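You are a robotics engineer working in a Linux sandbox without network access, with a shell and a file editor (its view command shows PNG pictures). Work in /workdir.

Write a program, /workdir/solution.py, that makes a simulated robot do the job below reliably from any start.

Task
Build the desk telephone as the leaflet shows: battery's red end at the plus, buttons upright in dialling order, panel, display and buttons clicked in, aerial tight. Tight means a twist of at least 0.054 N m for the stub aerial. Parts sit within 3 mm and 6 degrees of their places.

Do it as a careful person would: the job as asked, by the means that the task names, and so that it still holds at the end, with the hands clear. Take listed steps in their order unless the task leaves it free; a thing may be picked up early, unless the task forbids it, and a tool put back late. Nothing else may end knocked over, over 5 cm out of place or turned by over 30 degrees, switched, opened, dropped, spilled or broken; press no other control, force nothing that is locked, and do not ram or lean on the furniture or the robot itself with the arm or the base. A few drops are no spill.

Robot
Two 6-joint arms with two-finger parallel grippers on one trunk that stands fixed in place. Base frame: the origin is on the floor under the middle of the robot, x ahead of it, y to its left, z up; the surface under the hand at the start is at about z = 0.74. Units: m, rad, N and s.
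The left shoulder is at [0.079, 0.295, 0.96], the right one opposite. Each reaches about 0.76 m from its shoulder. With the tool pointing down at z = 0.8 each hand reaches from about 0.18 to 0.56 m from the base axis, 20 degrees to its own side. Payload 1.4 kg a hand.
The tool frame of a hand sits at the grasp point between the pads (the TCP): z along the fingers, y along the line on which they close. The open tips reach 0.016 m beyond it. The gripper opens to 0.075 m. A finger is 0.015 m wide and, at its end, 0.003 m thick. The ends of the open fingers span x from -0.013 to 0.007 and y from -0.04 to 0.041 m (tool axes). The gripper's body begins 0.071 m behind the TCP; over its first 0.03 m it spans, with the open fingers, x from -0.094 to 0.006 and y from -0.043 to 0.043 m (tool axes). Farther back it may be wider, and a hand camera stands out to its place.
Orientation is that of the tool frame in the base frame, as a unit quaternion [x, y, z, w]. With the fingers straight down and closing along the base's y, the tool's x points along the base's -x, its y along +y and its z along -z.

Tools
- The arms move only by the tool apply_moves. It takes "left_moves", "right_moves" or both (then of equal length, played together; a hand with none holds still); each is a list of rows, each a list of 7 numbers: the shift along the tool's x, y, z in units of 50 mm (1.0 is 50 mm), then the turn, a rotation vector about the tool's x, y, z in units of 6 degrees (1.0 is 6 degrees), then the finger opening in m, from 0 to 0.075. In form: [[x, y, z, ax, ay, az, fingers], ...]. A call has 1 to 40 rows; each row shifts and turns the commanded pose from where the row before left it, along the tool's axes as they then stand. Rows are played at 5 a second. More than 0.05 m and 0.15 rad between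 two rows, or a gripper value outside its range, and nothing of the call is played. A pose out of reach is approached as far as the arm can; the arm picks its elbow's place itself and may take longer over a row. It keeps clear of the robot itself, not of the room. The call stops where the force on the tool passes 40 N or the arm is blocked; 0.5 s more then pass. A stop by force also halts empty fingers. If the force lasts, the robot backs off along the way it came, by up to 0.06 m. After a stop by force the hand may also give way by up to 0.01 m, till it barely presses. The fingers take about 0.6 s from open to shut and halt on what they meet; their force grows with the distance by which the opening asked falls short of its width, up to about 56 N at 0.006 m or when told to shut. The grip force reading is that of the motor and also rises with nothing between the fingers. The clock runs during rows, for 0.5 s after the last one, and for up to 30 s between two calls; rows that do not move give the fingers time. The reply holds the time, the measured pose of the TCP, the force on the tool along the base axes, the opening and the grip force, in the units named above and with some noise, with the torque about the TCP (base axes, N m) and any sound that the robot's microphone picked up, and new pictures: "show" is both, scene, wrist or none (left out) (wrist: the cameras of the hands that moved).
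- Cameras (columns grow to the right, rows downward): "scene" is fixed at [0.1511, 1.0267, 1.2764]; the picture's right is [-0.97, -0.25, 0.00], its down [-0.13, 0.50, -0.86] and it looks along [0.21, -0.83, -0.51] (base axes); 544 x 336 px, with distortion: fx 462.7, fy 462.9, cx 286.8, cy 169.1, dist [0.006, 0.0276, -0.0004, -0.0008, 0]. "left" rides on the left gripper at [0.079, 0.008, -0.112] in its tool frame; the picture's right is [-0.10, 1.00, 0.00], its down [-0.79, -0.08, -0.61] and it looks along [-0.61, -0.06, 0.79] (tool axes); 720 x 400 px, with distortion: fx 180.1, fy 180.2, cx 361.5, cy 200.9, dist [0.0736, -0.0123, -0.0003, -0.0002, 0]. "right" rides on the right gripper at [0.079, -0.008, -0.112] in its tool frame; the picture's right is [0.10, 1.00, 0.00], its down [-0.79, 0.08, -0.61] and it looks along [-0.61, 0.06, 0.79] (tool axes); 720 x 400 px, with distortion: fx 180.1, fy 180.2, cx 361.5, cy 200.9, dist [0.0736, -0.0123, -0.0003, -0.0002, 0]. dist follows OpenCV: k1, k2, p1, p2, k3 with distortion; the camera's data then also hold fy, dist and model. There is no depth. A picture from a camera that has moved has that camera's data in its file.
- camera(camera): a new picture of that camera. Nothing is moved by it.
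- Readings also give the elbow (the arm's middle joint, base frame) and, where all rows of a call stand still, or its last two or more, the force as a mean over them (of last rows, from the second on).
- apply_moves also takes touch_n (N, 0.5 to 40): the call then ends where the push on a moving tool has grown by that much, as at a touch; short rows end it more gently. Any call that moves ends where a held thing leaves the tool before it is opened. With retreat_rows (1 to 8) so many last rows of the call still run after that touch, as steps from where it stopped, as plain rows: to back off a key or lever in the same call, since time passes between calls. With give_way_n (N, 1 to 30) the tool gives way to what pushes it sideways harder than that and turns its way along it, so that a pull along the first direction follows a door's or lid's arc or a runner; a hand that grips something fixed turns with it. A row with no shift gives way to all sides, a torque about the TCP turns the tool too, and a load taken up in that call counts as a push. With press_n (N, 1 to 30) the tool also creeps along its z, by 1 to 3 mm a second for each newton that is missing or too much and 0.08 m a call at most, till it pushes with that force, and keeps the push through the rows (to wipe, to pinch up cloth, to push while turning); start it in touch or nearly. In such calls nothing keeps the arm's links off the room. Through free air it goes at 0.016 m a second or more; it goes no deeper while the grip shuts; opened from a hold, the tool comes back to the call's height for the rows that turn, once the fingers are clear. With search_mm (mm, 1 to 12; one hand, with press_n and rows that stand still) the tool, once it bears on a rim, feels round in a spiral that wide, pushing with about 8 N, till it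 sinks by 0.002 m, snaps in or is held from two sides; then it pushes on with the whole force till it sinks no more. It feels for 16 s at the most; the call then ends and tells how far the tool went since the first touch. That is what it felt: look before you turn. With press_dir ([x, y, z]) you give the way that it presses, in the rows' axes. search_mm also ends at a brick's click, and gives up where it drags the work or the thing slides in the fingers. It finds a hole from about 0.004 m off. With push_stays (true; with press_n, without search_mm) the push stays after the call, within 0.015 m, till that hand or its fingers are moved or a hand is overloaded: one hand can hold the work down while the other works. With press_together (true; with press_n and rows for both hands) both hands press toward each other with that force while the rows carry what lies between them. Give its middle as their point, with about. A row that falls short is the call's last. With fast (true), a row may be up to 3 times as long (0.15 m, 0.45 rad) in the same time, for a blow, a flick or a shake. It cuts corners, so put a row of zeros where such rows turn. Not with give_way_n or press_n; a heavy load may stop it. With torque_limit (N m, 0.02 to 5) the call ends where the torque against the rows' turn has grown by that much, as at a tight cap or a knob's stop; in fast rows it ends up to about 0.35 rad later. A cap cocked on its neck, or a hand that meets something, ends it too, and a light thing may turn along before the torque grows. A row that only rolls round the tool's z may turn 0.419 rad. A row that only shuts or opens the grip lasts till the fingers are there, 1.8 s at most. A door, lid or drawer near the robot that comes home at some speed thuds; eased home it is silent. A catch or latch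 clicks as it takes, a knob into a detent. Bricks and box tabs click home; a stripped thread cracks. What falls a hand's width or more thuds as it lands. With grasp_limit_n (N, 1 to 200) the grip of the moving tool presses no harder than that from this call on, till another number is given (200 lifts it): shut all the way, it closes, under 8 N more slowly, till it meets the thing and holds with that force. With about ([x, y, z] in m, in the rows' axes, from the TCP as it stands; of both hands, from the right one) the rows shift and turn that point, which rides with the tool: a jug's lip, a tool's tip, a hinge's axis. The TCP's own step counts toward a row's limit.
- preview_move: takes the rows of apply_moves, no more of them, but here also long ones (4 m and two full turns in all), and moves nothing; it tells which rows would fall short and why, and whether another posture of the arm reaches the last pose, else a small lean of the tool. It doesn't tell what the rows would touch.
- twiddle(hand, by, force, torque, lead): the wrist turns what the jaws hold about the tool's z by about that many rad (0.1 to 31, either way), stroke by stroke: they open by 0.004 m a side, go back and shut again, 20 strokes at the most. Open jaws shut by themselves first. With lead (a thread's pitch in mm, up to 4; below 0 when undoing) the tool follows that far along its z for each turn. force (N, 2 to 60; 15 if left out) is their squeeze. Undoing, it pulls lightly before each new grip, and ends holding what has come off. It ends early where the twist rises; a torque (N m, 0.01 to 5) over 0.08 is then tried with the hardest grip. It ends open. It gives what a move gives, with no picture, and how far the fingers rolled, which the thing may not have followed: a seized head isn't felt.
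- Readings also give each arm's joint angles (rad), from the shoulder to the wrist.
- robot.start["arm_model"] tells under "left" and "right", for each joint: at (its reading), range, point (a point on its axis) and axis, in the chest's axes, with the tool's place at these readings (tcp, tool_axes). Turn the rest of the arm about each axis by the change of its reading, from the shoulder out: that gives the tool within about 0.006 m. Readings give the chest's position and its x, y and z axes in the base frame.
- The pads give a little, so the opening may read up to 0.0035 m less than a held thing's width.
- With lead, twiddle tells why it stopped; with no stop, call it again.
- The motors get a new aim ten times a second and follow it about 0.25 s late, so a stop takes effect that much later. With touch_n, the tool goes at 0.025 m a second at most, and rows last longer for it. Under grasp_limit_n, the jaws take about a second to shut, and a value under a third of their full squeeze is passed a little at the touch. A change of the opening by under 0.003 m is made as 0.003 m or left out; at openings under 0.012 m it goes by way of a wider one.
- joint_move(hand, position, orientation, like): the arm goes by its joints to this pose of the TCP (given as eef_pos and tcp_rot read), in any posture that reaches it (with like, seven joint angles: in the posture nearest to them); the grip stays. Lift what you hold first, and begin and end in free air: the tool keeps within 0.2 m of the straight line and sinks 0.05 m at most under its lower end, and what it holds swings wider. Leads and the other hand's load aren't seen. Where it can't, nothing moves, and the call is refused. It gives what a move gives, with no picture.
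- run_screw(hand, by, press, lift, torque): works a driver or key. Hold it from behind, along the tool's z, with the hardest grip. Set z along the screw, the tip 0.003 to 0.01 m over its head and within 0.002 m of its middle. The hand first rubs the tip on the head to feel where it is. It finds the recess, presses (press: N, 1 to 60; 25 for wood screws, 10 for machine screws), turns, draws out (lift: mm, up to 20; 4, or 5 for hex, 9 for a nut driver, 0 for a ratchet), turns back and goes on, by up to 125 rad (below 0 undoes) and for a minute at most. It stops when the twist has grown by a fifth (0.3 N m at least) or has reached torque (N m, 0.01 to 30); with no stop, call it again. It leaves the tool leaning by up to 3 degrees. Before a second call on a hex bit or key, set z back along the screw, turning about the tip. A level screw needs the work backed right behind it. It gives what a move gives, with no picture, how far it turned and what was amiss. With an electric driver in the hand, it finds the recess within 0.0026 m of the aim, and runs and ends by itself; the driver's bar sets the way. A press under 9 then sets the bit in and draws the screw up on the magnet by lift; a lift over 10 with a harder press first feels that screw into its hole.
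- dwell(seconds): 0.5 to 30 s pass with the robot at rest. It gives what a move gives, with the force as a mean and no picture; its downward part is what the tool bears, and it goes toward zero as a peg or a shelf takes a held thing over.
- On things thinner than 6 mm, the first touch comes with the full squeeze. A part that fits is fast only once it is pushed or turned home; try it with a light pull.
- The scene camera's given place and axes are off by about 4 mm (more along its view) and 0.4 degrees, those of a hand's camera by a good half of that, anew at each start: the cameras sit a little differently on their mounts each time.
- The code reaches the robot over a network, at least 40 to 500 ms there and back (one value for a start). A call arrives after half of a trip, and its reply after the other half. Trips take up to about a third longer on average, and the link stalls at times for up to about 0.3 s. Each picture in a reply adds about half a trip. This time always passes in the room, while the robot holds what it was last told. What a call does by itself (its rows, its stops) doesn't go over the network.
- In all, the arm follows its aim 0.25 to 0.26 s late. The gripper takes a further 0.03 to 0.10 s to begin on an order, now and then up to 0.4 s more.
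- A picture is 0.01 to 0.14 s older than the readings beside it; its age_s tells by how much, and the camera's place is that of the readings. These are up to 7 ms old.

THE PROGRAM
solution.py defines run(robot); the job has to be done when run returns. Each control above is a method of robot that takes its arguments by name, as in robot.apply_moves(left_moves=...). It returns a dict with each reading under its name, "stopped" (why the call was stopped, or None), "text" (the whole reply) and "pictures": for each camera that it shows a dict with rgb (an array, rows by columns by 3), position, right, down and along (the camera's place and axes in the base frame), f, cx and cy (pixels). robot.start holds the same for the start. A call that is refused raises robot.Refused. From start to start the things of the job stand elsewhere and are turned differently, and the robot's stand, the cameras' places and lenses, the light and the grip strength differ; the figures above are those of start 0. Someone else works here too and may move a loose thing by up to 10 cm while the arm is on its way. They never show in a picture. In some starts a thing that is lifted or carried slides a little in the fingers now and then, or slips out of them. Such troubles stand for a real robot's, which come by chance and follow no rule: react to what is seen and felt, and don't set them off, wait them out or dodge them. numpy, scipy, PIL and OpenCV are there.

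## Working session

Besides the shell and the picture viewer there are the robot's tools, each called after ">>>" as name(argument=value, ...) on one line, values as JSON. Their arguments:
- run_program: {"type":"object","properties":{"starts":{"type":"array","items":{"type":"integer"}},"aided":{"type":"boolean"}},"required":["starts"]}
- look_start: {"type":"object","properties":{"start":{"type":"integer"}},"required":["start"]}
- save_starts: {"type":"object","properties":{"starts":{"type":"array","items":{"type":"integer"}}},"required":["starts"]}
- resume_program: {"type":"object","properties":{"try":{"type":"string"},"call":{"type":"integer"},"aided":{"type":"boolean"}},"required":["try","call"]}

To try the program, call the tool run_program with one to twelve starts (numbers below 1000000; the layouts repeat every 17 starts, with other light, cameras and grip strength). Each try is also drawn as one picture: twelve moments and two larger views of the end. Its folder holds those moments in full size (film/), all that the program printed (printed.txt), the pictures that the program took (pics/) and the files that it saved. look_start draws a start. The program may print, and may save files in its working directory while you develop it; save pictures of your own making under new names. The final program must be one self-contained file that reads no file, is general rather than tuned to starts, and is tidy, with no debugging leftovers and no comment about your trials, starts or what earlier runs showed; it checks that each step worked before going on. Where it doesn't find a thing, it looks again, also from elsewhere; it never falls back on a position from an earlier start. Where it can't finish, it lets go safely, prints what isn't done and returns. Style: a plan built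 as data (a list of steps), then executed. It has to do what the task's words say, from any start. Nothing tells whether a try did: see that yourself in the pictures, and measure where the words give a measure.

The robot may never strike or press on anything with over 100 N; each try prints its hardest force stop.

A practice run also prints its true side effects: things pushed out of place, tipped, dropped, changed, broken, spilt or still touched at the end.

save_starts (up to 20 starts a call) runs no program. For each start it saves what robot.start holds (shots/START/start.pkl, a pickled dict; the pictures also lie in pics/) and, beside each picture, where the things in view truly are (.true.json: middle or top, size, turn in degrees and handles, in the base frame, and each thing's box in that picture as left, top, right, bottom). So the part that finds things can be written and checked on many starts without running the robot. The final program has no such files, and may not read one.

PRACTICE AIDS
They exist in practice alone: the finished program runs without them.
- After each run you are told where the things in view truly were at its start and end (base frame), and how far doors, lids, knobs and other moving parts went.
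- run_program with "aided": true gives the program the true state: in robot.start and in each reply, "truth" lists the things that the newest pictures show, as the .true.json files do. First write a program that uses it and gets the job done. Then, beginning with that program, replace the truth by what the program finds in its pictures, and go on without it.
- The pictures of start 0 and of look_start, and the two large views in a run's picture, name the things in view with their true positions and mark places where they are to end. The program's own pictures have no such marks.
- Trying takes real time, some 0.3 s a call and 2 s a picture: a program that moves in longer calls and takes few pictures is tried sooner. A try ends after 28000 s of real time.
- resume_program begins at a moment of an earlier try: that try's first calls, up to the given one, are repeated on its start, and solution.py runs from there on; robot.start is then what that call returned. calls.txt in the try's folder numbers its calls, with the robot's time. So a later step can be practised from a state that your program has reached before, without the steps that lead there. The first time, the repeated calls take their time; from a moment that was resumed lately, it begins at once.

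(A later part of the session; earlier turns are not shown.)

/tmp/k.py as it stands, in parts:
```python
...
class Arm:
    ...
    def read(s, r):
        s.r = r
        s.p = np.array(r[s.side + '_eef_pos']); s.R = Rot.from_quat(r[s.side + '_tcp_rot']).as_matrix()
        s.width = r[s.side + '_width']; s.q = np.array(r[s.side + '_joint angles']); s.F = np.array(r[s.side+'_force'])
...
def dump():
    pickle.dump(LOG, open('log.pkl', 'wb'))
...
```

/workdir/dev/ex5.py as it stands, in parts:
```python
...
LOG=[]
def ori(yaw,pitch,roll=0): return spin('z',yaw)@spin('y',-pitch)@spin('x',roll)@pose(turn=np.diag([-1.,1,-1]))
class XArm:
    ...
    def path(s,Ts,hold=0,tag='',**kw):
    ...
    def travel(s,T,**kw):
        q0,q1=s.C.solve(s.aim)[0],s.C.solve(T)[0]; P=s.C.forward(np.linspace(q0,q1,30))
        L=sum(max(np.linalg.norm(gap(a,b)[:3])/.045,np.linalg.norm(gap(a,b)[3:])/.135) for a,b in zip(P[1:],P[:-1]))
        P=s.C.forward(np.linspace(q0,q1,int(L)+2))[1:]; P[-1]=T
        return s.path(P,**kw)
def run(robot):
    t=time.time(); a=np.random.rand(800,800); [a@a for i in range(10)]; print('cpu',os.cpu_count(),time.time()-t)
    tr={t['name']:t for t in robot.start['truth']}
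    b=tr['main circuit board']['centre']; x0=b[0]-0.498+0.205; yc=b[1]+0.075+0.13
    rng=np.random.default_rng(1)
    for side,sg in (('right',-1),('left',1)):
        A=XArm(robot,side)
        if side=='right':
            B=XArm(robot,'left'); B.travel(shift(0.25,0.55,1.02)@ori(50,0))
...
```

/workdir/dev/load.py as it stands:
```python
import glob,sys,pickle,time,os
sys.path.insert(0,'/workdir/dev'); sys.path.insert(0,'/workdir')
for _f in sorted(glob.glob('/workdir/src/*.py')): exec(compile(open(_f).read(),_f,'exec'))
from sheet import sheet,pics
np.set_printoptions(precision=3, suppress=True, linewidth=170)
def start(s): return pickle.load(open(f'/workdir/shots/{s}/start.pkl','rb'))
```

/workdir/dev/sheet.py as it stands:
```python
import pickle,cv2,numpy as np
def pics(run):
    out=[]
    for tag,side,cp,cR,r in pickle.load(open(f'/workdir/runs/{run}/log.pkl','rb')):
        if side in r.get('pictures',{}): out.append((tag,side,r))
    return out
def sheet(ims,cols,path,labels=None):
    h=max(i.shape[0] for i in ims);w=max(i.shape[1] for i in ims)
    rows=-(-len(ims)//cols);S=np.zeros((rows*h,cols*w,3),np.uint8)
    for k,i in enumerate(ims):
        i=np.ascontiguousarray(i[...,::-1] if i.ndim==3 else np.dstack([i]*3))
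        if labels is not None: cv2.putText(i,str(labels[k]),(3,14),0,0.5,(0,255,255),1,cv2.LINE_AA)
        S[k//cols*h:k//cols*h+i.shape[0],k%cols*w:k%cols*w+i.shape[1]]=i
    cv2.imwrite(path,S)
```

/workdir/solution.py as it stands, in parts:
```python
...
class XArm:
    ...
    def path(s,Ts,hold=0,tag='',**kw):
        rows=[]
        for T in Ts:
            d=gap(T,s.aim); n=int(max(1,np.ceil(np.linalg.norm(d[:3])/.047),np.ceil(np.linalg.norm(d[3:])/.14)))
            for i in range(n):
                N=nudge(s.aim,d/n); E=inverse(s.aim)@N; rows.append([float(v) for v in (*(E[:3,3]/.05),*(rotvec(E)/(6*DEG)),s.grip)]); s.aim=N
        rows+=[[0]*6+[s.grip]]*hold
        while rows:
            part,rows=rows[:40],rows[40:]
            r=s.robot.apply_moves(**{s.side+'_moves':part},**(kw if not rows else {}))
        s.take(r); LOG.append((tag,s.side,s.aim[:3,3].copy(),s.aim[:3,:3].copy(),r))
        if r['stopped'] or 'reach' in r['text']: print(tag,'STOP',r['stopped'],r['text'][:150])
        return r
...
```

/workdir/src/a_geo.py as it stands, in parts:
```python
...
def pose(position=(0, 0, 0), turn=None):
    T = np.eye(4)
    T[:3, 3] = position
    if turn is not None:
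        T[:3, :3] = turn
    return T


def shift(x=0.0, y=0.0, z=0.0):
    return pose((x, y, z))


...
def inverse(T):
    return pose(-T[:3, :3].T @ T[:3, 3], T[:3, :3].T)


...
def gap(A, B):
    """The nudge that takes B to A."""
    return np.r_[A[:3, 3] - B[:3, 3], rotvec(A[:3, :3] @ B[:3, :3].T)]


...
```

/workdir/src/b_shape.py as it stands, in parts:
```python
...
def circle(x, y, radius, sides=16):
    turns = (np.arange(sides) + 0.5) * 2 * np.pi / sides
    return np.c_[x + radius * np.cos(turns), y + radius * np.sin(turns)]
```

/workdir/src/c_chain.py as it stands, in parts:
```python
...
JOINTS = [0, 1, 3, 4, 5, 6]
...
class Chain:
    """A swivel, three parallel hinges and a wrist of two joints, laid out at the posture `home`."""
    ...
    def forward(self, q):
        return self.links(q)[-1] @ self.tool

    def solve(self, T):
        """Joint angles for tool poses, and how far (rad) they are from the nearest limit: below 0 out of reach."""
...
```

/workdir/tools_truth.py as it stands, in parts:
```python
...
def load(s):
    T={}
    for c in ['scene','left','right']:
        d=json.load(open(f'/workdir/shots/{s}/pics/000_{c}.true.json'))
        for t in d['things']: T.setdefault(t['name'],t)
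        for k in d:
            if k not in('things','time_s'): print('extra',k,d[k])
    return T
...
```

```bash
cd /workdir; cat > /tmp/a.py <<'E'
exec(open('/workdir/dev/load.py').read())
np.set_printoptions(precision=1, suppress=True, linewidth=200,formatter={'float':lambda v:'%5.1f'%v})
for s in (12,):
    S=start(s); C=Chain(S['arm_model']['right'],pose(S['chest position']))
    L=pickle.load(open(f'runs/007_start{s}/log.pkl','rb')); prev=None;n=0
    for tag,side,cp,cR,r in L:
        if side!='right' or tag=='sv' or tag=='': continue
        T=pose(r['right_eef_pos'],Rotation.from_quat(r['right_tcp_rot']).as_matrix())
        q=np.array(r['right_joint angles'])[JOINTS]; qc,_=C.solve(pose(cp,cR))
        if prev is not None and n<42: print('%7s'%tag,'dcmd',(cp-prev[1])*1e3,'dp',(T[:3,3]-prev[0])*1e3,'lag',gap(pose(cp,cR),T)*1e3,'qlag',(qc-q)*1e3,'fk',gap(C.forward(q),T)*1e3)
        prev=T[:3,3],cp;n+=1
E
python /tmp/a.py
```

```text
 finger dcmd [  0.0   0.0   0.0] dp [  0.1   0.3   0.4] lag [ -0.5  -1.2  -1.1  -4.3   5.8  -6.5] qlag [ -2.0   3.2  -2.6   5.0   2.4   5.2] fk [  0.0   0.2  -0.3  -1.4   0.7   1.1]
 finger dcmd [  0.0   0.0   0.0] dp [  0.3  -0.2  -0.1] lag [ -0.8  -1.0  -1.0  -3.4   2.0  -8.5] qlag [ -2.0   0.2   6.4  -2.0   2.4   6.2] fk [  0.2   0.4   0.7  -0.9  -2.3   0.1]
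 finger dcmd [  0.0   0.0   0.0] dp [ -2.3  -0.9  -1.9] lag [  1.5  -0.1   0.9  -2.2  -6.1  -6.3] qlag [ -0.0   2.2  -5.6  -1.0   3.4   5.2] fk [ -0.1  -0.1   0.5  -0.9  -1.3  -0.6]
 finger dcmd [  0.0   0.0   0.0] dp [  0.0   0.0   0.0] lag [  1.5  -0.1   0.9  -0.5  -3.8  -6.1] qlag [ -0.0   2.2  -5.6  -1.0   3.4   5.2] fk [ -0.1  -0.1   0.5   0.7   1.0  -0.4]
 step 2 dcmd [ -0.5   0.5  -0.0] dp [ -0.1   0.2  -0.3] lag [  1.1   0.2   1.2  -0.5  -3.8  -6.1] qlag [  1.2   0.3  -4.2  -0.5   3.6   6.4] fk [ -0.1  -0.3   0.3   0.7   1.0  -0.4]
   wait dcmd [  0.0   0.0   0.0] dp [ -0.1   0.0   0.0] lag [  1.2   0.2   1.2  -0.5  -3.8  -6.1] qlag [  1.2   0.3  -4.2  -0.5   3.6   6.4] fk [ -0.0  -0.3   0.3   0.7   1.0  -0.4]
 step 5 dcmd [ -0.2   0.0   0.1] dp [  0.0   0.0   0.0] lag [  1.0   0.2   1.3  -0.5  -3.8  -6.1] qlag [  1.3  -0.5  -3.4  -0.6   3.6   6.6] fk [ -0.0  -0.3   0.3   0.7   1.0  -0.4]
 step 2 dcmd [ -4.4   0.8  -1.9] dp [ -4.6   0.9  -3.0] lag [  1.2   0.1   2.5   0.7  -9.6  -8.2] qlag [  0.4  -6.2   2.3  -3.6   3.3   6.6] fk [  0.3   0.0   0.3   0.9  -1.9  -1.5]
 step 2 dcmd [  0.4  -0.8   0.1] dp [  0.1  -0.7  -0.2] lag [  1.5  -0.0   2.8   0.5  -9.7  -6.2] qlag [ -0.5  -5.6  -1.3  -2.6   3.0   6.7] fk [ -0.2   0.0   0.1  -0.1  -0.2   1.4]
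 step 0 dcmd [ -1.2  -3.2   3.0] dp [ -0.3  -2.6   3.3] lag [  0.6  -0.7   2.5  -2.9  -4.2  -2.4] qlag [ -0.5  -5.0  -0.3   1.0   1.9   0.8] fk [  0.1  -0.2   0.2  -2.2   0.5  -0.7]
 step 5 dcmd [  1.3  -0.5  -2.2] dp [  0.1  -0.9  -0.4] lag [  1.8  -0.3   0.7  -0.7  -5.8  -0.3] qlag [ -1.3   0.1  -3.8  -2.6   2.6  -1.0] fk [ -0.2   0.4  -0.2   0.4   1.0   0.5]
   wait dcmd [  0.0   0.0   0.0] dp [  0.0   0.0   0.1] lag [  1.8  -0.3   0.6  -0.7  -5.8  -0.3] qlag [ -1.3   0.1  -3.8  -2.6   1.6  -1.0] fk [ -0.1   0.2  -0.3  -0.6   0.8   0.4]
 step 0 dcmd [ -1.8   3.1   0.8] dp [ -1.3   2.0  -0.4] lag [  1.3   0.8   1.7  -0.0  -7.7  -4.2] qlag [  1.0  -2.8  -2.3  -3.3   2.9   6.3] fk [ -0.3   0.2  -0.0  -0.4   0.8   1.4]
 step 0 dcmd [ -1.8   1.3   1.0] dp [ -1.6   1.6  -0.1] lag [  1.1   0.5   2.9   0.7  -9.6  -8.2] qlag [  1.8  -5.9   1.0  -3.6   3.5   7.9] fk [  0.2  -0.3   0.6   0.6  -1.0  -1.5]
 step 0 dcmd [ -0.0   1.8   1.9] dp [  0.2   2.3   1.5] lag [  0.9   0.0   3.2  -2.3  -4.1  -8.3] qlag [ -0.5  -4.2  -5.7   4.4   4.2   8.6] fk [ -0.2   0.4  -0.0  -1.2   1.8   1.4]
 step 2 dcmd [  0.4  -0.1  -0.4] dp [  0.3   0.4   0.3] lag [  1.0  -0.5   2.6  -2.3  -4.1  -8.3] qlag [ -1.1  -2.4  -7.3   4.2   4.1   6.1] fk [ -0.5   0.0  -0.3  -0.9   2.0  -0.5]
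 step 5 dcmd [ -1.1  -0.1   0.0] dp [ -1.1  -0.7  -0.1] lag [  1.0   0.1   2.7  -2.0  -6.1  -8.3] qlag [ -0.6  -3.5  -2.6   0.5   4.2   6.6] fk [ -0.1   0.5   0.5  -0.5  -0.0  -0.6]
   wait dcmd [  0.0   0.0   0.0] dp [ -0.1   0.0   0.1] lag [  1.1   0.1   2.6  -2.0  -6.1  -8.3] qlag [ -0.6  -3.5  -2.6   0.5   4.2   6.6] fk [ -0.0   0.5   0.4  -0.5  -0.0  -0.6]
 step 2 dcmd [  0.2  -0.3   0.4] dp [  0.0   0.2   0.2] lag [  1.3  -0.4   2.8  -2.0  -6.1  -8.3] qlag [ -1.3  -3.5  -4.3   2.2   4.0   5.8] fk [ -0.0   0.3   0.2  -0.5  -0.0  -0.6]
 step 0 dcmd [  2.7   4.9   1.5] dp [  6.1   5.8   5.7] lag [ -2.2  -1.4  -1.4  -7.1  11.4  -8.5] qlag [ -0.9   4.4  -5.0  12.9   5.5   7.1] fk [ -0.3   0.3  -0.7   0.4   0.6   0.3]
 step 0 dcmd [ -0.8   0.9  -0.1] dp [ -1.5   0.1  -0.4] lag [ -1.4  -0.6  -1.0  -6.4   7.5  -8.6] qlag [  1.4   2.2  -0.8   7.0   5.9   7.3] fk [  0.2  -0.0  -0.3   0.3   0.7  -1.7]
 step 0 dcmd [  0.6  -0.8   3.4] dp [ -0.2   0.1   1.6] lag [ -0.6  -1.4   0.8  -6.2   5.5  -6.7] qlag [ -0.5   3.5  -7.4  11.2   5.6   3.5] fk [  0.0  -0.1   0.5   0.6  -0.2  -1.7]
 step 2 dcmd [  0.0  -1.1   0.7] dp [ -0.2  -0.9   0.4] lag [ -0.4  -1.6   1.1  -6.0   3.3  -4.4] qlag [ -1.7   1.8  -6.1   9.7   5.2   1.3] fk [ -0.1   0.2   0.3   0.2  -0.5  -0.5]
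   wait dcmd [  0.0   0.0   0.0] dp [  0.1   0.1   0.1] lag [ -0.5  -1.7   1.0  -6.0   3.3  -4.4] qlag [ -1.7   1.8  -6.1   9.7   5.2   1.3] fk [ -0.2   0.1   0.2   0.2  -0.5  -0.5]
 step 2 dcmd [  1.0   2.3  -2.3] dp [  0.1   1.4  -0.3] lag [  0.4  -0.8  -1.0  -5.9   3.5  -6.7] qlag [ -0.6   8.8  -8.7   7.3   5.9   5.3] fk [  0.2   0.3   0.7   0.9  -2.2   0.2]
 step 0 dcmd [  0.3   1.3  -0.5] dp [ -0.1   0.3  -0.5] lag [  0.8   0.1  -1.0  -5.7   3.6  -8.7] qlag [  1.8  10.2 -12.7   7.8   6.3   7.7] fk [  0.2  -0.1   0.3   0.5  -0.3  -1.7]
 step 2 dcmd [  2.4  -3.4  -2.0] dp [  3.1  -1.8  -1.7] lag [  0.0  -1.4  -1.3  -6.5   5.3  -2.4] qlag [ -1.4   8.0  -6.3   5.8   4.9  -0.4] fk [  0.0   0.2   0.6   0.2  -0.5  -0.5]
 step 5 dcmd [  2.1  -1.6   1.1] dp [  2.6  -1.6   0.4] lag [ -0.4  -1.4  -0.6  -7.2   7.2   1.6] qlag [ -0.9   6.1  -9.3  10.7   4.1  -2.8] fk [ -0.2  -0.0  -0.3  -0.8   1.3   0.4]
 step 2 dcmd [ -1.3  -0.5  -1.4] dp [ -2.2  -0.6  -1.7] lag [  0.5  -1.3  -0.3  -3.9  -0.3   1.6] qlag [ -1.2   2.5  -2.7   0.7   4.1  -5.1] fk [ -0.3   0.0   0.1   1.0   0.6  -1.5]
   wait dcmd [  0.0   0.0   0.0] dp [ -0.1   0.0  -0.1] lag [  0.6  -1.3  -0.2  -3.9  -0.3   1.6] qlag [ -1.2   2.5  -2.7   0.7   4.1  -3.1] fk [ -0.1  -0.0   0.2   0.7   0.5   0.5]
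 step 0 dcmd [ -0.6  -0.5   0.7] dp [ -1.2  -0.8  -1.2] lag [  1.2  -1.1   1.7  -3.2  -4.3   1.5] qlag [ -2.0  -1.3  -4.0   0.8   3.9  -3.9] fk [ -0.3   0.4   0.1   0.0   1.4   0.4]
 step 5 dcmd [ -0.2   2.0  -1.7] dp [ -0.8   1.5  -0.5] lag [  1.8  -0.5   0.5  -2.7  -6.2  -0.5] qlag [ -0.7   1.4  -4.1  -3.0   4.7  -1.6] fk [ -0.2   0.2   0.1   0.6   0.5  -0.6]
 step 2 dcmd [  0.6   0.4  -1.7] dp [  1.1   0.5   0.0] lag [  1.4  -0.6  -1.2  -3.4  -2.3  -0.4] qlag [ -0.2   4.1  -3.4  -4.3   4.8  -1.1] fk [ -0.5  -0.1  -0.3   0.4   2.6  -0.5]
 step 2 dcmd [ -2.4  -4.2  -3.6] dp [ -3.4  -3.9  -8.0] lag [  2.4  -0.9   3.2  -2.0 -12.3   3.7] qlag [ -2.5  -5.2  -2.5  -2.9   3.5  -6.3] fk [ -0.0   0.5   0.3  -0.3  -0.9   0.6]
 step 5 dcmd [  6.5  -4.7   0.6] dp [ 10.4  -4.0   5.4] lag [ -1.5  -1.6  -1.6  -4.5   9.5  12.1] qlag [ -1.6   5.4  -4.7   8.0   1.2 -14.3] fk [ -0.8   0.3  -0.4   1.3   2.3  -0.1]
   wait dcmd [  0.0   0.0   0.0] dp [  0.0   0.0   0.0] lag [ -1.5  -1.6  -1.6  -4.5   9.5  12.1] qlag [ -1.6   5.4  -4.7   8.0   1.2 -12.3] fk [ -0.8   0.2  -0.4   1.0   2.1   1.9]
 step 0 dcmd [ -0.0   1.3  -0.4] dp [ -0.2   0.9  -0.2] lag [ -1.3  -1.2  -1.7  -4.3   9.7   9.8] qlag [ -0.9   4.2  -0.6   8.0   1.7 -11.5] fk [  0.5   0.6  -0.0   2.2  -0.4  -0.4]
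 step 5 dcmd [  0.1   0.4   0.3] dp [  0.1   0.0   0.0] lag [ -1.3  -0.8  -1.4  -4.3   9.7   9.8] qlag [ -0.2   4.9  -3.2   9.9   1.8 -10.9] fk [  0.4   0.6  -0.0   2.2  -0.4  -0.4]
 step 2 dcmd [  0.3  -0.9  -0.2] dp [  0.1   0.1   0.0] lag [ -1.1  -1.8  -1.6  -4.3   9.7   9.8] qlag [ -2.2   5.5  -3.4   9.6   1.5 -12.9] fk [  0.3   0.5  -0.0   2.2  -0.4  -0.4]
 step 2 dcmd [  0.1  -0.0   0.1] dp [  0.0   0.0   0.0] lag [ -1.0  -1.8  -1.5  -4.3   9.7   9.8] qlag [ -2.2   5.6  -4.0  10.1   1.5 -12.9] fk [  0.3   0.5  -0.0   2.2  -0.4  -0.4]
 step 2 dcmd [  3.3  -2.3  -4.7] dp [  1.8  -3.8  -4.5] lag [  0.5  -0.3  -1.7  -3.4   3.6  12.0] qlag [  0.4   7.9  -6.2   2.1   0.4 -12.2] fk [ -0.1   0.0   0.3  -0.1   0.8  -0.3]
```

```bash
cd /workdir; cat > /tmp/a.py <<'E'
exec(open('/workdir/dev/load.py').read())
from scipy.optimize import least_squares
np.set_printoptions(precision=1, suppress=True, linewidth=200,formatter={'float':lambda v:'%5.1f'%v})
im=np.full((4*260,6*260,3),255,np.uint8)
for row,s in enumerate((3,4,12,13)):
    S=start(s); C=Chain(S['arm_model']['right'],pose(S['chest position']))
    L=pickle.load(open(f'runs/007_start{s}/log.pkl','rb')); Q=[];QC=[];TG=[]
    for tag,side,cp,cR,r in L:
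        if side!='right' or tag=='sv' or tag=='': continue
        Q.append(np.array(r['right_joint angles'])[JOINTS]); QC.append(C.solve(pose(cp,cR))[0]); TG.append(tag)
    Q=np.array(Q)*1e3;QC=np.array(QC)*1e3
    for j in range(6):
        x=QC[1:,j]-Q[:-1,j]; y=QC[1:,j]-Q[1:,j]; c=np.array([130+260*j,130+260*row])
        cv2.line(im,c-[125,0],c+[125,0],(200,200,200));cv2.line(im,c-[0,125],c+[0,125],(200,200,200));cv2.line(im,c+[-100,100],c+[100,-100],(200,200,200))
        for a,b,t in zip(x,y,TG[1:]): cv2.circle(im,(int(c[0]+np.clip(a*5,-125,125)),int(c[1]-b*5)),2,{'step 0':(0,0,255),'step 2':(0,160,0),'step 5':(255,0,0),'wait':(0,0,0),'finger':(255,0,255)}[t],-1)
cv2.imwrite('/tmp/s1.png',im)
E
python /tmp/a.py
```

```text
(no output)
```

View /tmp/s1.png

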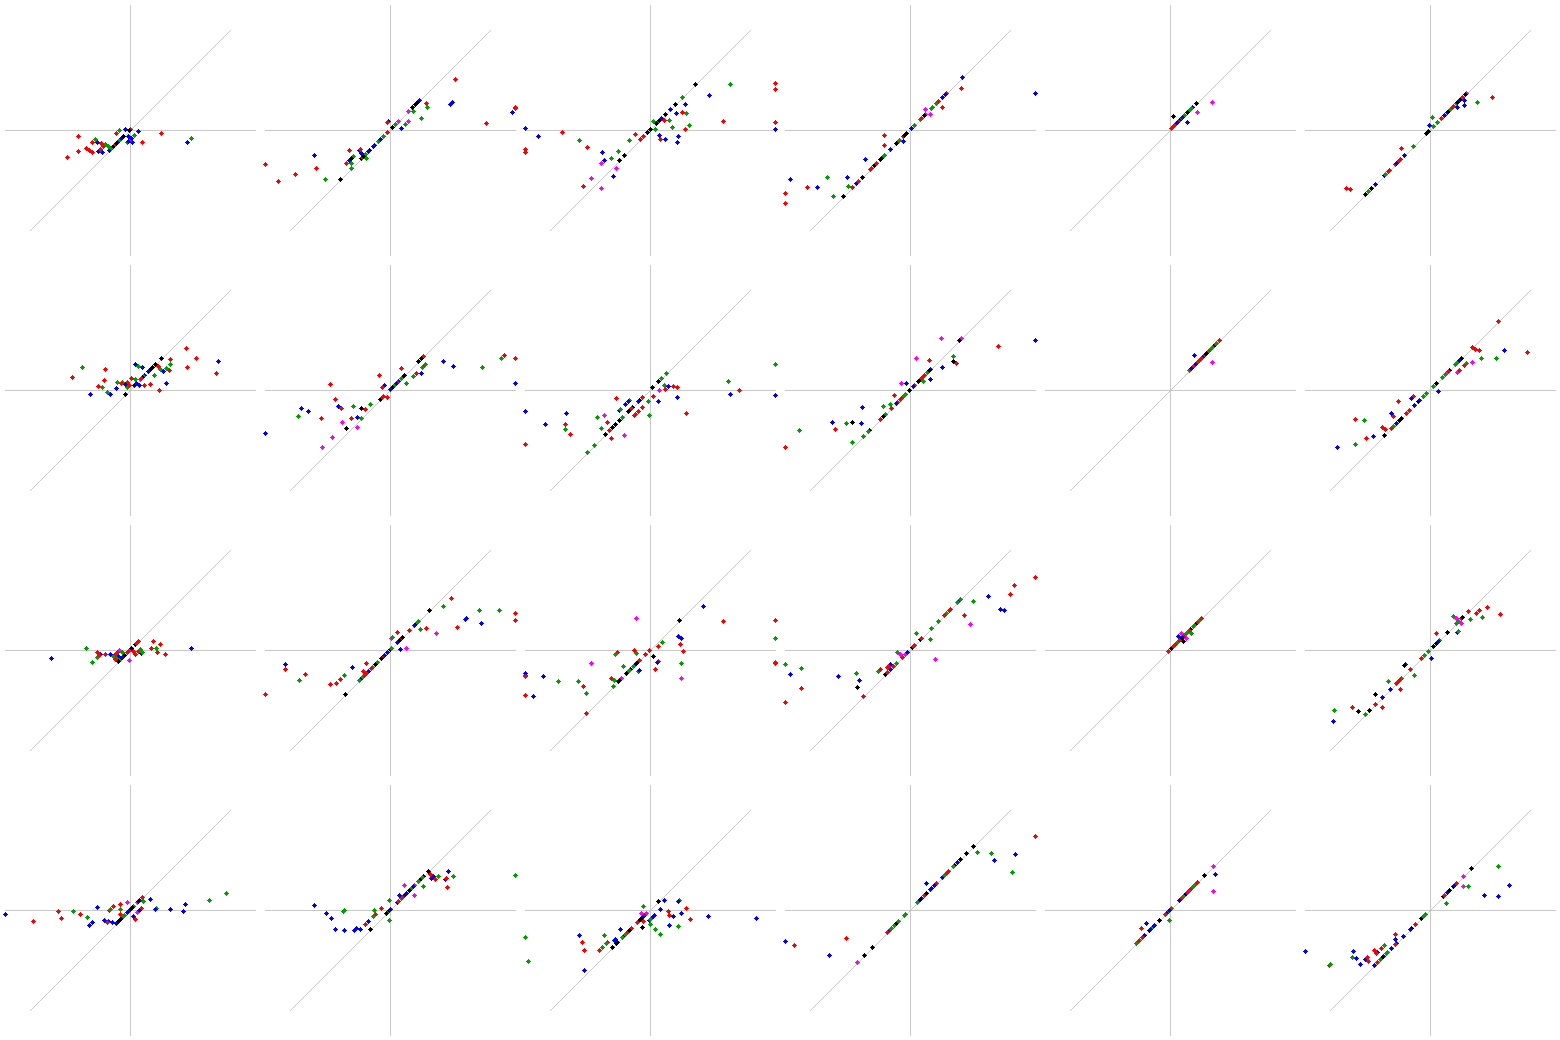

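```bash
cd /workdir; python - <<'E'
s=open('dev/ex5.py').read()
open('dev/xarm.py','w').write(s[:s.index('def run(robot)')])
E
cat > dev/ex6.py <<'E'
def run(robot):
    rng=np.random.default_rng(1); A=XArm(robot,'right'); D=np.array([1,5,3,9,8,10])*1e-3
    def jac(q): return np.array([gap(A.C.forward(q+1e-5*e),A.C.forward(q))/1e-5 for e in np.eye(6)]).T
    def rq(r): return np.array(r['right_joint angles'])[JOINTS]
    T0=shift(0.40,-0.02,0.85)@ori(0,10); A.travel(T0,hold=3); res={}
    for trial in range(10):
        for ctl in ('I','J3','J3c','J6'):
            T=shift(*rng.normal(size=2)*0.02,0)@T0; A.path([shift(*rng.normal(size=2)*0.02,0.02)@T]); r=A.path([shift(0,0,0.004)@T],hold=1); E=[]
            goals=[shift(0,0,0.004)@T]*4+[shift(0,0,0.002)@T,T,shift(0,0,-0.002)@T]; last=np.zeros(6)
            for k,G in enumerate(goals):
                e=gap(G,A.read); q=rq(r); qc=A.C.solve(A.aim)[0]; J=jac(q)
                if k==0: E.append(e[:3]*1e3)
                if ctl=='I': N=shift(*e[:3])@A.aim
                else:
                    dq=np.r_[np.linalg.solve(J[:3,:3],e[:3]),0,0,0]
                    if ctl=='J6': dq=np.linalg.solve(J.T@np.diag([1,1,1,.01,.01,.01])@J+np.diag([0,0,0,1,1,1])*.02,J.T@np.diag([1,1,1,.01,.01,.01])@e)
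                    new=qc+dq
                    if ctl!='J3':
                        room=np.maximum(0,0.7*D-np.sign(dq)*(qc-q)); new+=np.sign(dq)*room*np.clip(np.abs(dq)/1.5e-3,0,1)
                    N=A.C.forward(new)@inverse(A.C.forward(qc))@A.aim
                r=A.path([N],hold=0 if k%2 else 1,tag=ctl); E.append(gap(G,A.read)[:3]*1e3)
            res.setdefault(ctl,[]).append(E)
    for c,E in res.items():
        E=np.array(E); print(c,'xy',np.sqrt((E[...,:2]**2).sum(-1).mean(0)).round(2),'z',np.sqrt((E[...,2]**2).mean(0)).round(2))
    for g in (0.07,0.066,0.03,0.026,0.02,0.024,0.014,0.018,0.014,0.0):
        p=A.read; A.grip=g; A.path([],hold=3); print(g,(gap(A.read,p)[:3]*1e3).round(1),end=';')
    pickle.dump(LOG,open('log.pkl','wb'))
E
cat src/a_geo.py src/c_chain.py dev/xarm.py dev/ex6.py > solution.py; python -c "import solution"
```

```text
(no output)
```

>>> run_program(starts=[3,12], aided=true)

```text
start 3: the program ran to its end; ended at 358 s after 371 calls; force stops 1, the hardest at 40 N; side effects: none; picture: runs/008_start3/film.png
truly, at the start (base frame, m): telephone base middle [0.507, 0.075, 0.758], turned 158.0 degrees; phone cell pack middle [0.521, 0.404, 0.752], turned -23.0 degrees; round loudspeaker middle [0.44, 0.477, 0.753], turned -159.0 degrees; main circuit board middle [0.648, -0.125, 0.759], turned -90.0 degrees; cordless handset middle [0.619, 0.472, 0.764], turned -19.0 degrees; keypad panel middle [0.515, 0.28, 0.758], turned -90.0 degrees; display unit middle [0.659, -0.239, 0.755], turned -96.0 degrees; number one button middle [0.428, -0.218, 0.753], turned -85.0 degrees; number two button middle [0.531, -0.124, 0.753], turned 75.0 degrees; number three button middle [0.408, -0.132, 0.754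], turned -91.0 degrees; number four button middle [0.542, -0.23, 0.753], turned -115.0 degrees; number five button middle [0.46, -0.132, 0.754], turned -97.0 degrees; number six button middle [0.586, -0.082, 0.753], turned 174.0 degrees; call button middle [0.46, -0.08, 0.754], turned -87.0 degrees; number seven button middle [0.512, -0.184, 0.754], turned -96.0 degrees; number eight button middle [0.343, -0.003, 0.75], turned 164.0 degrees
truly, at the end (base frame, m): telephone base middle [0.507, 0.075, 0.758], turned 158.0 degrees; phone cell pack middle [0.521, 0.404, 0.752], turned -23.0 degrees; round loudspeaker middle [0.44, 0.477, 0.753], turned -159.0 degrees; main circuit board middle [0.648, -0.125, 0.759], turned -90.0 degrees; cordless handset middle [0.619, 0.472, 0.764], turned -19.0 degrees; keypad panel middle [0.515, 0.28, 0.758], turned -90.0 degrees; display unit middle [0.659, -0.239, 0.755], turned -96.0 degrees; number one button middle [0.428, -0.218, 0.753], turned -85.0 degrees; number two button middle [0.531, -0.124, 0.753], turned 75.0 degrees; number three button middle [0.408, -0.132, 0.754], turned -91.0 degrees; number four button middle [0.542, -0.23, 0.753], turned -115.0 degrees; number five button middle [0.46, -0.132, 0.754], turned -97.0 degrees; number six button middle [0.586, -0.082, 0.753], turned 174.0 degrees; call button middle [0.46, -0.08, 0.754], turned -87.0 degrees; number seven button middle [0.512, -0.184, 0.754], turned -96.0 degrees; number eight button middle [0.343, -0.003, 0.75], turned 164.0 degrees
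 [-0.05, 0.03, 
J3c STOP stopped in row 4 (left hand): the force on the tool passed its limit at 40 N (the readings are from after the stop) (hand on the other arm); the commanded pose is now the measured one t: 326.4
left_eef_pos: [0.2605, 0.0872, 1.0098]
left_tcp_rot: [0.007, 1.0, -0.003, 0.006]
left_force: [-3.7, 2.5, -1.6]
left_wrist_torque: [-0.06, -0.
J3c STOP None t: 328.5
left_eef_pos: [0.2584, 0.089, 1.0105]
left_tcp_rot: [0.009, 1.0, 0.001, 0.002]
left_force: [-1.4, 0.5, -0.1]
left_wrist_torque: [-0.02, -0.04
 STOP None t: 333.6
left_eef_pos: [0.2589, 0.0881, 1.0104]
left_tcp_rot: [0.009, 1.0, -0.001, 0.003]
left_force: [-1.7, 0.8, -0.6]
left_wrist_torque: [0.03, 0.02
J6 STOP None t: 336.7
left_eef_pos: [0.2544, 0.0805, 1.0232]
left_tcp_rot: [0.016, 0.999, -0.036, 0.0]
left_force: [-5.5, 8.4, 26.0]
left_wrist_torque: [-2.09, -1.
J6 STOP None t: 337.5
left_eef_pos: [0.2557, 0.08, 1.0214]
left_tcp_rot: [0.016, 0.999, -0.036, 0.001]
left_force: [-3.7, 7.9, 20.8]
left_wrist_torque: [-1.75, -1.
J6 STOP None t: 339.7
left_eef_pos: [0.2612, 0.0861, 1.011]
left_tcp_rot: [0.012, 1.0, -0.007, 0.007]
left_force: [0.6, 1.2, 0.3]
left_wrist_torque: [-0.03, 0.04, 
J6 STOP None t: 342.3
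left_eef_pos: [0.2611, 0.0862, 1.0109]
left_tcp_rot: [0.012, 1.0, -0.006, 0.006]
left_force: [0.5, -0.5, 0.1]
left_wrist_torque: [-0.04, 0.04
J6 STOP None t: 343.1
left_eef_pos: [0.2611, 0.0862, 1.0108]
left_tcp_rot: [0.012, 1.0, -0.006, 0.006]
left_force: [-0.8, -0.3, 0.3]
left_wrist_torque: [-0.03, 0.0
J6 STOP None t: 343.9
left_eef_pos: [0.261, 0.0862, 1.0108]
left_tcp_rot: [0.012, 1.0, -0.006, 0.006]
left_force: [0.1, 1.2, -0.2]
left_wrist_torque: [-0.07, 0.04,
J6 STOP None t: 344.7
left_eef_pos: [0.261, 0.0862, 1.0107]
left_tcp_rot: [0.012, 1.0, -0.006, 0.006]
left_force: [-0.8, 0.8, 0.0]
left_wrist_torque: [-0.04, -0.01
I xy [48.27  5.45  3.02  2.99  2.64  2.34  1.86  1.32] z [24.08  4.6   2.8   1.92  1.71  2.23  1.91  1.41]
J3 xy [48.81 40.97 13.04  7.76  1.77  0.84  0.99  1.53] z [24.5  19.12 11.59  2.22  1.55  0.91  1.31  1.81]
J3c xy [48.27 41.99 30.63 17.54 16.16  8.53 15.66 13.92] z [24.19 20.56  0.56  8.26  7.45  3.09  9.31 14.49]
J6 xy [86.07 52.81 53.32 75.84 64.49 63.25 65.78 64.74] z [ 24.31  52.87  53.32  36.11 107.84 107.22 107.16 108.12]
0.07 [ 0.3 -0.3 -1.1];0.066 [ 0.3  0.8 -0.6];0.03 [-1.2 -0.6  0.6];0.026 [ 0.3  0.1 -0.2];0.02 [ 0.4  0.3 -0.2];0.024 [ 0.2 -0.2  0.9];0.014 [ 0.4 -0.4  0.1];0.018 [-0.1  0.  -0.3];0.014 [-1.9 -0.6 -1. ];0.0 [ 0.9 -0.2 -0.2];

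start 12: the program ran to its end; ended at 571 s after 378 calls; force stops 6, the hardest at 85 N; side effects: pressed on wallx- with the arm or base; picture: runs/008_start12/film.png
truly, at the start (base frame, m): telephone base middle [0.564, 0.09, 0.758], turned -1.0 degrees; phone cell pack middle [0.42, 0.219, 0.752], turned 78.0 degrees; round loudspeaker middle [0.422, 0.367, 0.753], turned 11.0 degrees; main circuit board middle [0.698, -0.138, 0.759], turned -90.0 degrees; cordless handset middle [0.657, 0.445, 0.764], turned -154.0 degrees; keypad panel middle [0.567, 0.267, 0.758], turned -90.0 degrees; display unit middle [0.528, -0.32, 0.755], turned -96.0 degrees; number one button middle [0.458, -0.248, 0.754], turned -94.0 degrees; number two button middle [0.562, -0.145, 0.754], turned -86.0 degrees; number three button middle [0.453, -0.16, 0.753], turned 13.0 degrees; number four button middle [0.562, -0.249, 0.754], turned -89.0 degrees; number five button middle [0.51, -0.144, 0.754], turned -97.0 degrees; number six button middle [0.614, -0.093, 0.754], turned -82.0 degrees; call button middle [0.512, -0.11, 0.753], turned 135.0 degrees; number seven button middle [0.551, -0.179, 0.753], turned -42.0 degrees; number eight button middle [0.418, -0.039, 0.753], turned 7.0 degrees
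truly, at the end (base frame, m): telephone base middle [0.564, 0.09, 0.758], turned -1.0 degrees; phone cell pack middle [0.42, 0.219, 0.752], turned 78.0 degrees; round loudspeaker middle [0.422, 0.367, 0.753], turned 11.0 degrees; main circuit board middle [0.698, -0.138, 0.759], turned -91.0 degrees; cordless handset middle [0.657, 0.445, 0.764], turned -154.0 degrees; keypad panel middle [0.567, 0.267, 0.758], turned -90.0 degrees; display unit middle [0.528, -0.32, 0.755], turned -96.0 degrees; number one button middle [0.458, -0.248, 0.754], turned -94.0 degrees; number two button middle [0.562, -0.145, 0.754], turned -86.0 degrees; number three button middle [0.453, -0.16, 0.753], turned 13.0 degrees; number four button middle [0.562, -0.249, 0.754], turned -89.0 degrees; number five button middle [0.51, -0.144, 0.754], turned -97.0 degrees; number six button middle [0.614, -0.093, 0.754], turned -82.0 degrees; call button middle [0.512, -0.11, 0.753], turned 135.0 degrees; number seven button middle [0.551, -0.179, 0.753], turned -42.0 degrees; number eight button middle [0.418, -0.039, 0.753], turned 7.0 degrees

left_force: [0.8, -0.1, -0.6]
left_wrist_torque: [-0.02, -
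J3c STOP None t: 532.2
left_eef_pos: [0.3196, 0.1773, 0.9804]
left_tcp_rot: [0.127, 0.974, 0.185, -0.009]
left_force: [-0.4, 0.0, -0.6]
left_wrist_torque: [0.0, 0.0
J3c STOP None t: 533.4
left_eef_pos: [0.3196, 0.1773, 0.9804]
left_tcp_rot: [0.127, 0.974, 0.185, -0.009]
left_force: [0.0, 0.7, 0.8]
left_wrist_torque: [-0.06, 0.0
J3c STOP None t: 534.6
left_eef_pos: [0.3196, 0.1773, 0.9804]
left_tcp_rot: [0.127, 0.974, 0.185, -0.009]
left_force: [-0.1, 0.5, 0.7]
left_wrist_torque: [-0.08, -0
 STOP None t: 536.5
left_eef_pos: [0.3196, 0.1773, 0.9804]
left_tcp_rot: [0.128, 0.974, 0.185, -0.009]
left_force: [0.0, 0.1, -1.2]
left_wrist_torque: [-0.02, -0
J6 STOP None t: 539.2
left_eef_pos: [0.3196, 0.1773, 0.9804]
left_tcp_rot: [0.128, 0.974, 0.185, -0.009]
left_force: [-0.2, 0.3, -0.1]
left_wrist_torque: [-0.04, 0
J6 STOP None t: 540.6
left_eef_pos: [0.3196, 0.1774, 0.9805]
left_tcp_rot: [0.128, 0.974, 0.185, -0.009]
left_force: [0.1, -0.2, 0.1]
left_wrist_torque: [-0.04, -0
J6 STOP None t: 541.9
left_eef_pos: [0.3196, 0.1774, 0.9805]
left_tcp_rot: [0.128, 0.974, 0.185, -0.009]
left_force: [-0.3, 0.7, -0.5]
left_wrist_torque: [-0.02, -
J6 STOP None t: 543.1
left_eef_pos: [0.3196, 0.1774, 0.9805]
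left_tcp_rot: [0.128, 0.974, 0.185, -0.009]
left_force: [0.2, 1.1, -0.1]
left_wrist_torque: [-0.06, -0
J6 STOP None t: 544.3
left_eef_pos: [0.3196, 0.1774, 0.9805]
left_tcp_rot: [0.128, 0.974, 0.185, -0.009]
left_force: [-0.2, -1.2, -0.2]
left_wrist_torque: [-0.03, 
J6 STOP stopped in row 9 (right hand): the arm was blocked; the commanded pose is now the measured one t: 553.4
left_eef_pos: [0.3196, 0.177, 0.98]
left_tcp_rot: [0.128, 0.974, 0.185, -0.009]
left_force: [1.2, 1.0, -0.5]
left_wrist_torque: [0.0, 0.07, 0
I xy [304.78 318.13 319.33 319.2  319.19 319.21 319.13 319.11] z [253.01 262.64 259.13 260.05 259.69 261.28 262.79 264.51]
J3 xy [299.97 241.34 234.02 243.96 240.74 238.7  224.72 230.9 ] z [277.33 262.55 264.99 284.27 292.17 289.18 266.16 265.69]
J3c xy [274.27 260.56 274.34 273.2  272.47 270.76 262.81 254.27] z [295.39 247.2  234.12 233.69 233.11 234.78 270.2  254.9 ]
J6 xy [304.6  301.83 298.71 297.   290.74 328.8  289.75 298.17] z [264.55 261.99 242.24 236.05 232.04 240.01 283.01 285.16]
0.07 [ 3.9 -1.9  1.4];0.066 [ 1.1 -2.2  0.9];0.03 [ 0.2 -0.3  0. ];0.026 [-0.7  0.7  0. ];0.02 [0.1 0.  0.1];0.024 [ 0.  -0.1  0. ];0.014 [0.1 0.  0. ];0.018 [ 0.  -0.1  0. ];0.014 [0. 0. 0.];0.0 [-0.9  2.1 -0.3];
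```

```bash
cd /workdir; python - <<'E'
s=open('dev/xarm.py').read()
s=s.replace("""print(tag,'STOP',r['stopped'],r['text'][:150])""","""pickle.dump(LOG,open('log.pkl','wb')); raise SystemError('stop %s %s'%(tag,r['stopped']))""")
open('dev/xarm.py','w').write(s)
s=open('dev/ex6.py').read()
s=s.replace("    T0=shift(0.40,-0.02,0.85)","    XArm(robot,'left').travel(shift(0.28,0.42,1.0)@ori(25,0))\n    T0=shift(0.40,-0.05,0.85)")
open('dev/ex6.py','w').write(s)
E
cat src/a_geo.py src/c_chain.py dev/xarm.py dev/ex6.py > solution.py; python -c "import solution"
```

```text
(no output)
```

>>> run_program(starts=[3,12], aided=true)

```text
start 3: the program ran to its end; ended at 347 s after 372 calls; force stops 0; side effects: none; picture: runs/009_start3/film.png
truly, at the start (base frame, m): telephone base middle [0.507, 0.075, 0.758], turned 158.0 degrees; phone cell pack middle [0.521, 0.404, 0.752], turned -23.0 degrees; round loudspeaker middle [0.44, 0.477, 0.753], turned -159.0 degrees; main circuit board middle [0.648, -0.125, 0.759], turned -90.0 degrees; cordless handset middle [0.619, 0.472, 0.764], turned -19.0 degrees; keypad panel middle [0.515, 0.28, 0.758], turned -90.0 degrees; display unit middle [0.659, -0.239, 0.755], turned -96.0 degrees; number one button middle [0.428, -0.218, 0.753], turned -85.0 degrees; number two button middle [0.531, -0.124, 0.753], turned 75.0 degrees; number three button middle [0.408, -0.132, 0.754], turned -91.0 degrees; number four button middle [0.542, -0.23, 0.753], turned -115.0 degrees; number five button middle [0.46, -0.132, 0.754], turned -97.0 degrees; number six button middle [0.586, -0.082, 0.753], turned 174.0 degrees; call button middle [0.46, -0.08, 0.754], turned -87.0 degrees; number seven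 button middle [0.512, -0.184, 0.754], turned -96.0 degrees; number eight button middle [0.343, -0.003, 0.75], turned 164.0 degrees
truly, at the end (base frame, m): telephone base middle [0.507, 0.075, 0.758], turned 158.0 degrees; phone cell pack middle [0.521, 0.404, 0.752], turned -23.0 degrees; round loudspeaker middle [0.44, 0.477, 0.753], turned -159.0 degrees; main circuit board middle [0.648, -0.125, 0.759], turned -90.0 degrees; cordless handset middle [0.619, 0.472, 0.764], turned -19.0 degrees; keypad panel middle [0.515, 0.28, 0.758], turned -90.0 degrees; display unit middle [0.659, -0.239, 0.755], turned -96.0 degrees; number one button middle [0.428, -0.218, 0.753], turned -85.0 degrees; number two button middle [0.531, -0.124, 0.753], turned 75.0 degrees; number three button middle [0.408, -0.132, 0.754], turned -91.0 degrees; number four button middle [0.542, -0.23, 0.753], turned -115.0 degrees; number five button middle [0.46, -0.132, 0.754], turned -97.0 degrees; number six button middle [0.586, -0.082, 0.753], turned 174.0 degrees; call button middle [0.46, -0.08, 0.754], turned -87.0 degrees; number seven button middle [0.512, -0.184, 0.754], turned -96.0 degrees; number eight button middle [0.343, -0.003, 0.75], turned 164.0 degrees
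I xy [3.14 2.91 2.49 2.41 2.49 2.21 1.84 0.89] z [2.03 1.82 1.54 1.93 1.5  1.72 1.46 0.94]
J3 xy [3.9  1.21 0.9  0.62 0.89 0.91 1.58 0.95] z [2.14 1.15 0.8  0.94 0.68 1.02 1.55 0.89]
J3c xy [3.41 1.5  2.01 2.04 1.35 1.26 0.74 1.08] z [1.81 0.74 1.46 1.31 0.77 1.12 0.62 0.85]
J6 xy [3.14 1.19 2.16 1.33 1.4  1.13 1.27 1.14] z [1.98 0.95 1.16 0.94 0.92 1.15 0.88 1.11]
0.07 [-0.4  0.  -0.8];0.066 [1.1 0.6 0. ];0.03 [-0.2  0.   0. ];0.026 [ 0.1  0.4 -0.1];0.02 [ 0.3 -0.6  0. ];0.024 [-0.2  0.1 -0.1];0.014 [ 0.1  0.4 -0.1];0.018 [-0.2  0.   0.1];0.014 [ 0.4 -0.5 -0.1];0.0 [-0.2  0.1 -0.1];

start 12: the program ran to its end; ended at 508 s after 372 calls; force stops 0; side effects: none; picture: runs/009_start12/film.png
truly, at the start (base frame, m): telephone base middle [0.564, 0.09, 0.758], turned -1.0 degrees; phone cell pack middle [0.42, 0.219, 0.752], turned 78.0 degrees; round loudspeaker middle [0.422, 0.367, 0.753], turned 11.0 degrees; main circuit board middle [0.698, -0.138, 0.759], turned -90.0 degrees; cordless handset middle [0.657, 0.445, 0.764], turned -154.0 degrees; keypad panel middle [0.567, 0.267, 0.758], turned -90.0 degrees; display unit middle [0.528, -0.32, 0.755], turned -96.0 degrees; number one button middle [0.458, -0.248, 0.754], turned -94.0 degrees; number two button middle [0.562, -0.145, 0.754], turned -86.0 degrees; number three button middle [0.453, -0.16, 0.753], turned 13.0 degrees; number four button middle [0.562, -0.249, 0.754], turned -89.0 degrees; number five button middle [0.51, -0.144, 0.754], turned -97.0 degrees; number six button middle [0.614, -0.093, 0.754], turned -82.0 degrees; call button middle [0.512, -0.11, 0.753], turned 135.0 degrees; number seven button middle [0.551, -0.179, 0.753], turned -42.0 degrees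; number eight button middle [0.418, -0.039, 0.753], turned 7.0 degrees
truly, at the end (base frame, m): telephone base middle [0.564, 0.09, 0.758], turned -1.0 degrees; phone cell pack middle [0.42, 0.219, 0.752], turned 78.0 degrees; round loudspeaker middle [0.422, 0.367, 0.753], turned 11.0 degrees; main circuit board middle [0.698, -0.138, 0.759], turned -90.0 degrees; cordless handset middle [0.657, 0.445, 0.764], turned -154.0 degrees; keypad panel middle [0.567, 0.267, 0.758], turned -90.0 degrees; display unit middle [0.528, -0.32, 0.755], turned -96.0 degrees; number one button middle [0.458, -0.248, 0.754], turned -94.0 degrees; number two button middle [0.562, -0.145, 0.754], turned -86.0 degrees; number three button middle [0.453, -0.16, 0.753], turned 13.0 degrees; number four button middle [0.562, -0.249, 0.754], turned -89.0 degrees; number five button middle [0.51, -0.144, 0.754], turned -97.0 degrees; number six button middle [0.614, -0.093, 0.754], turned -82.0 degrees; call button middle [0.512, -0.11, 0.753], turned 135.0 degrees; number seven button middle [0.551, -0.179, 0.753], turned -42.0 degrees; number eight button middle [0.418, -0.039, 0.753], turned 7.0 degrees
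I xy [2.36 2.11 1.59 1.22 0.9  1.05 0.76 0.74] z [1.55 1.02 1.39 1.14 0.72 0.88 1.68 0.56]
J3 xy [2.59 1.4  1.53 1.24 0.87 1.3  1.01 1.25] z [1.85 0.81 1.18 0.88 0.72 1.68 1.05 0.56]
J3c xy [2.44 1.87 1.25 1.49 1.14 0.98 1.33 1.06] z [1.65 1.15 0.82 0.72 0.66 0.52 0.69 0.61]
J6 xy [1.79 1.83 0.98 1.09 0.85 1.64 1.11 0.75] z [1.33 1.18 0.89 0.83 0.57 1.22 0.55 1.08]
0.07 [-1.3 -0.8 -1.9];0.066 [0.5 0.3 0.5];0.03 [ 0.1 -0.4  0.2];0.026 [-0.2  0.3 -0.1];0.02 [-0.1  0.3  0.1];0.024 [ 0.  -0.5  0. ];0.014 [-0.2  0.3  0. ];0.018 [ 0.  -0.2 -0.1];0.014 [0.7 0.3 0.4];0.0 [-0.5 -0.2 -0.3];
```

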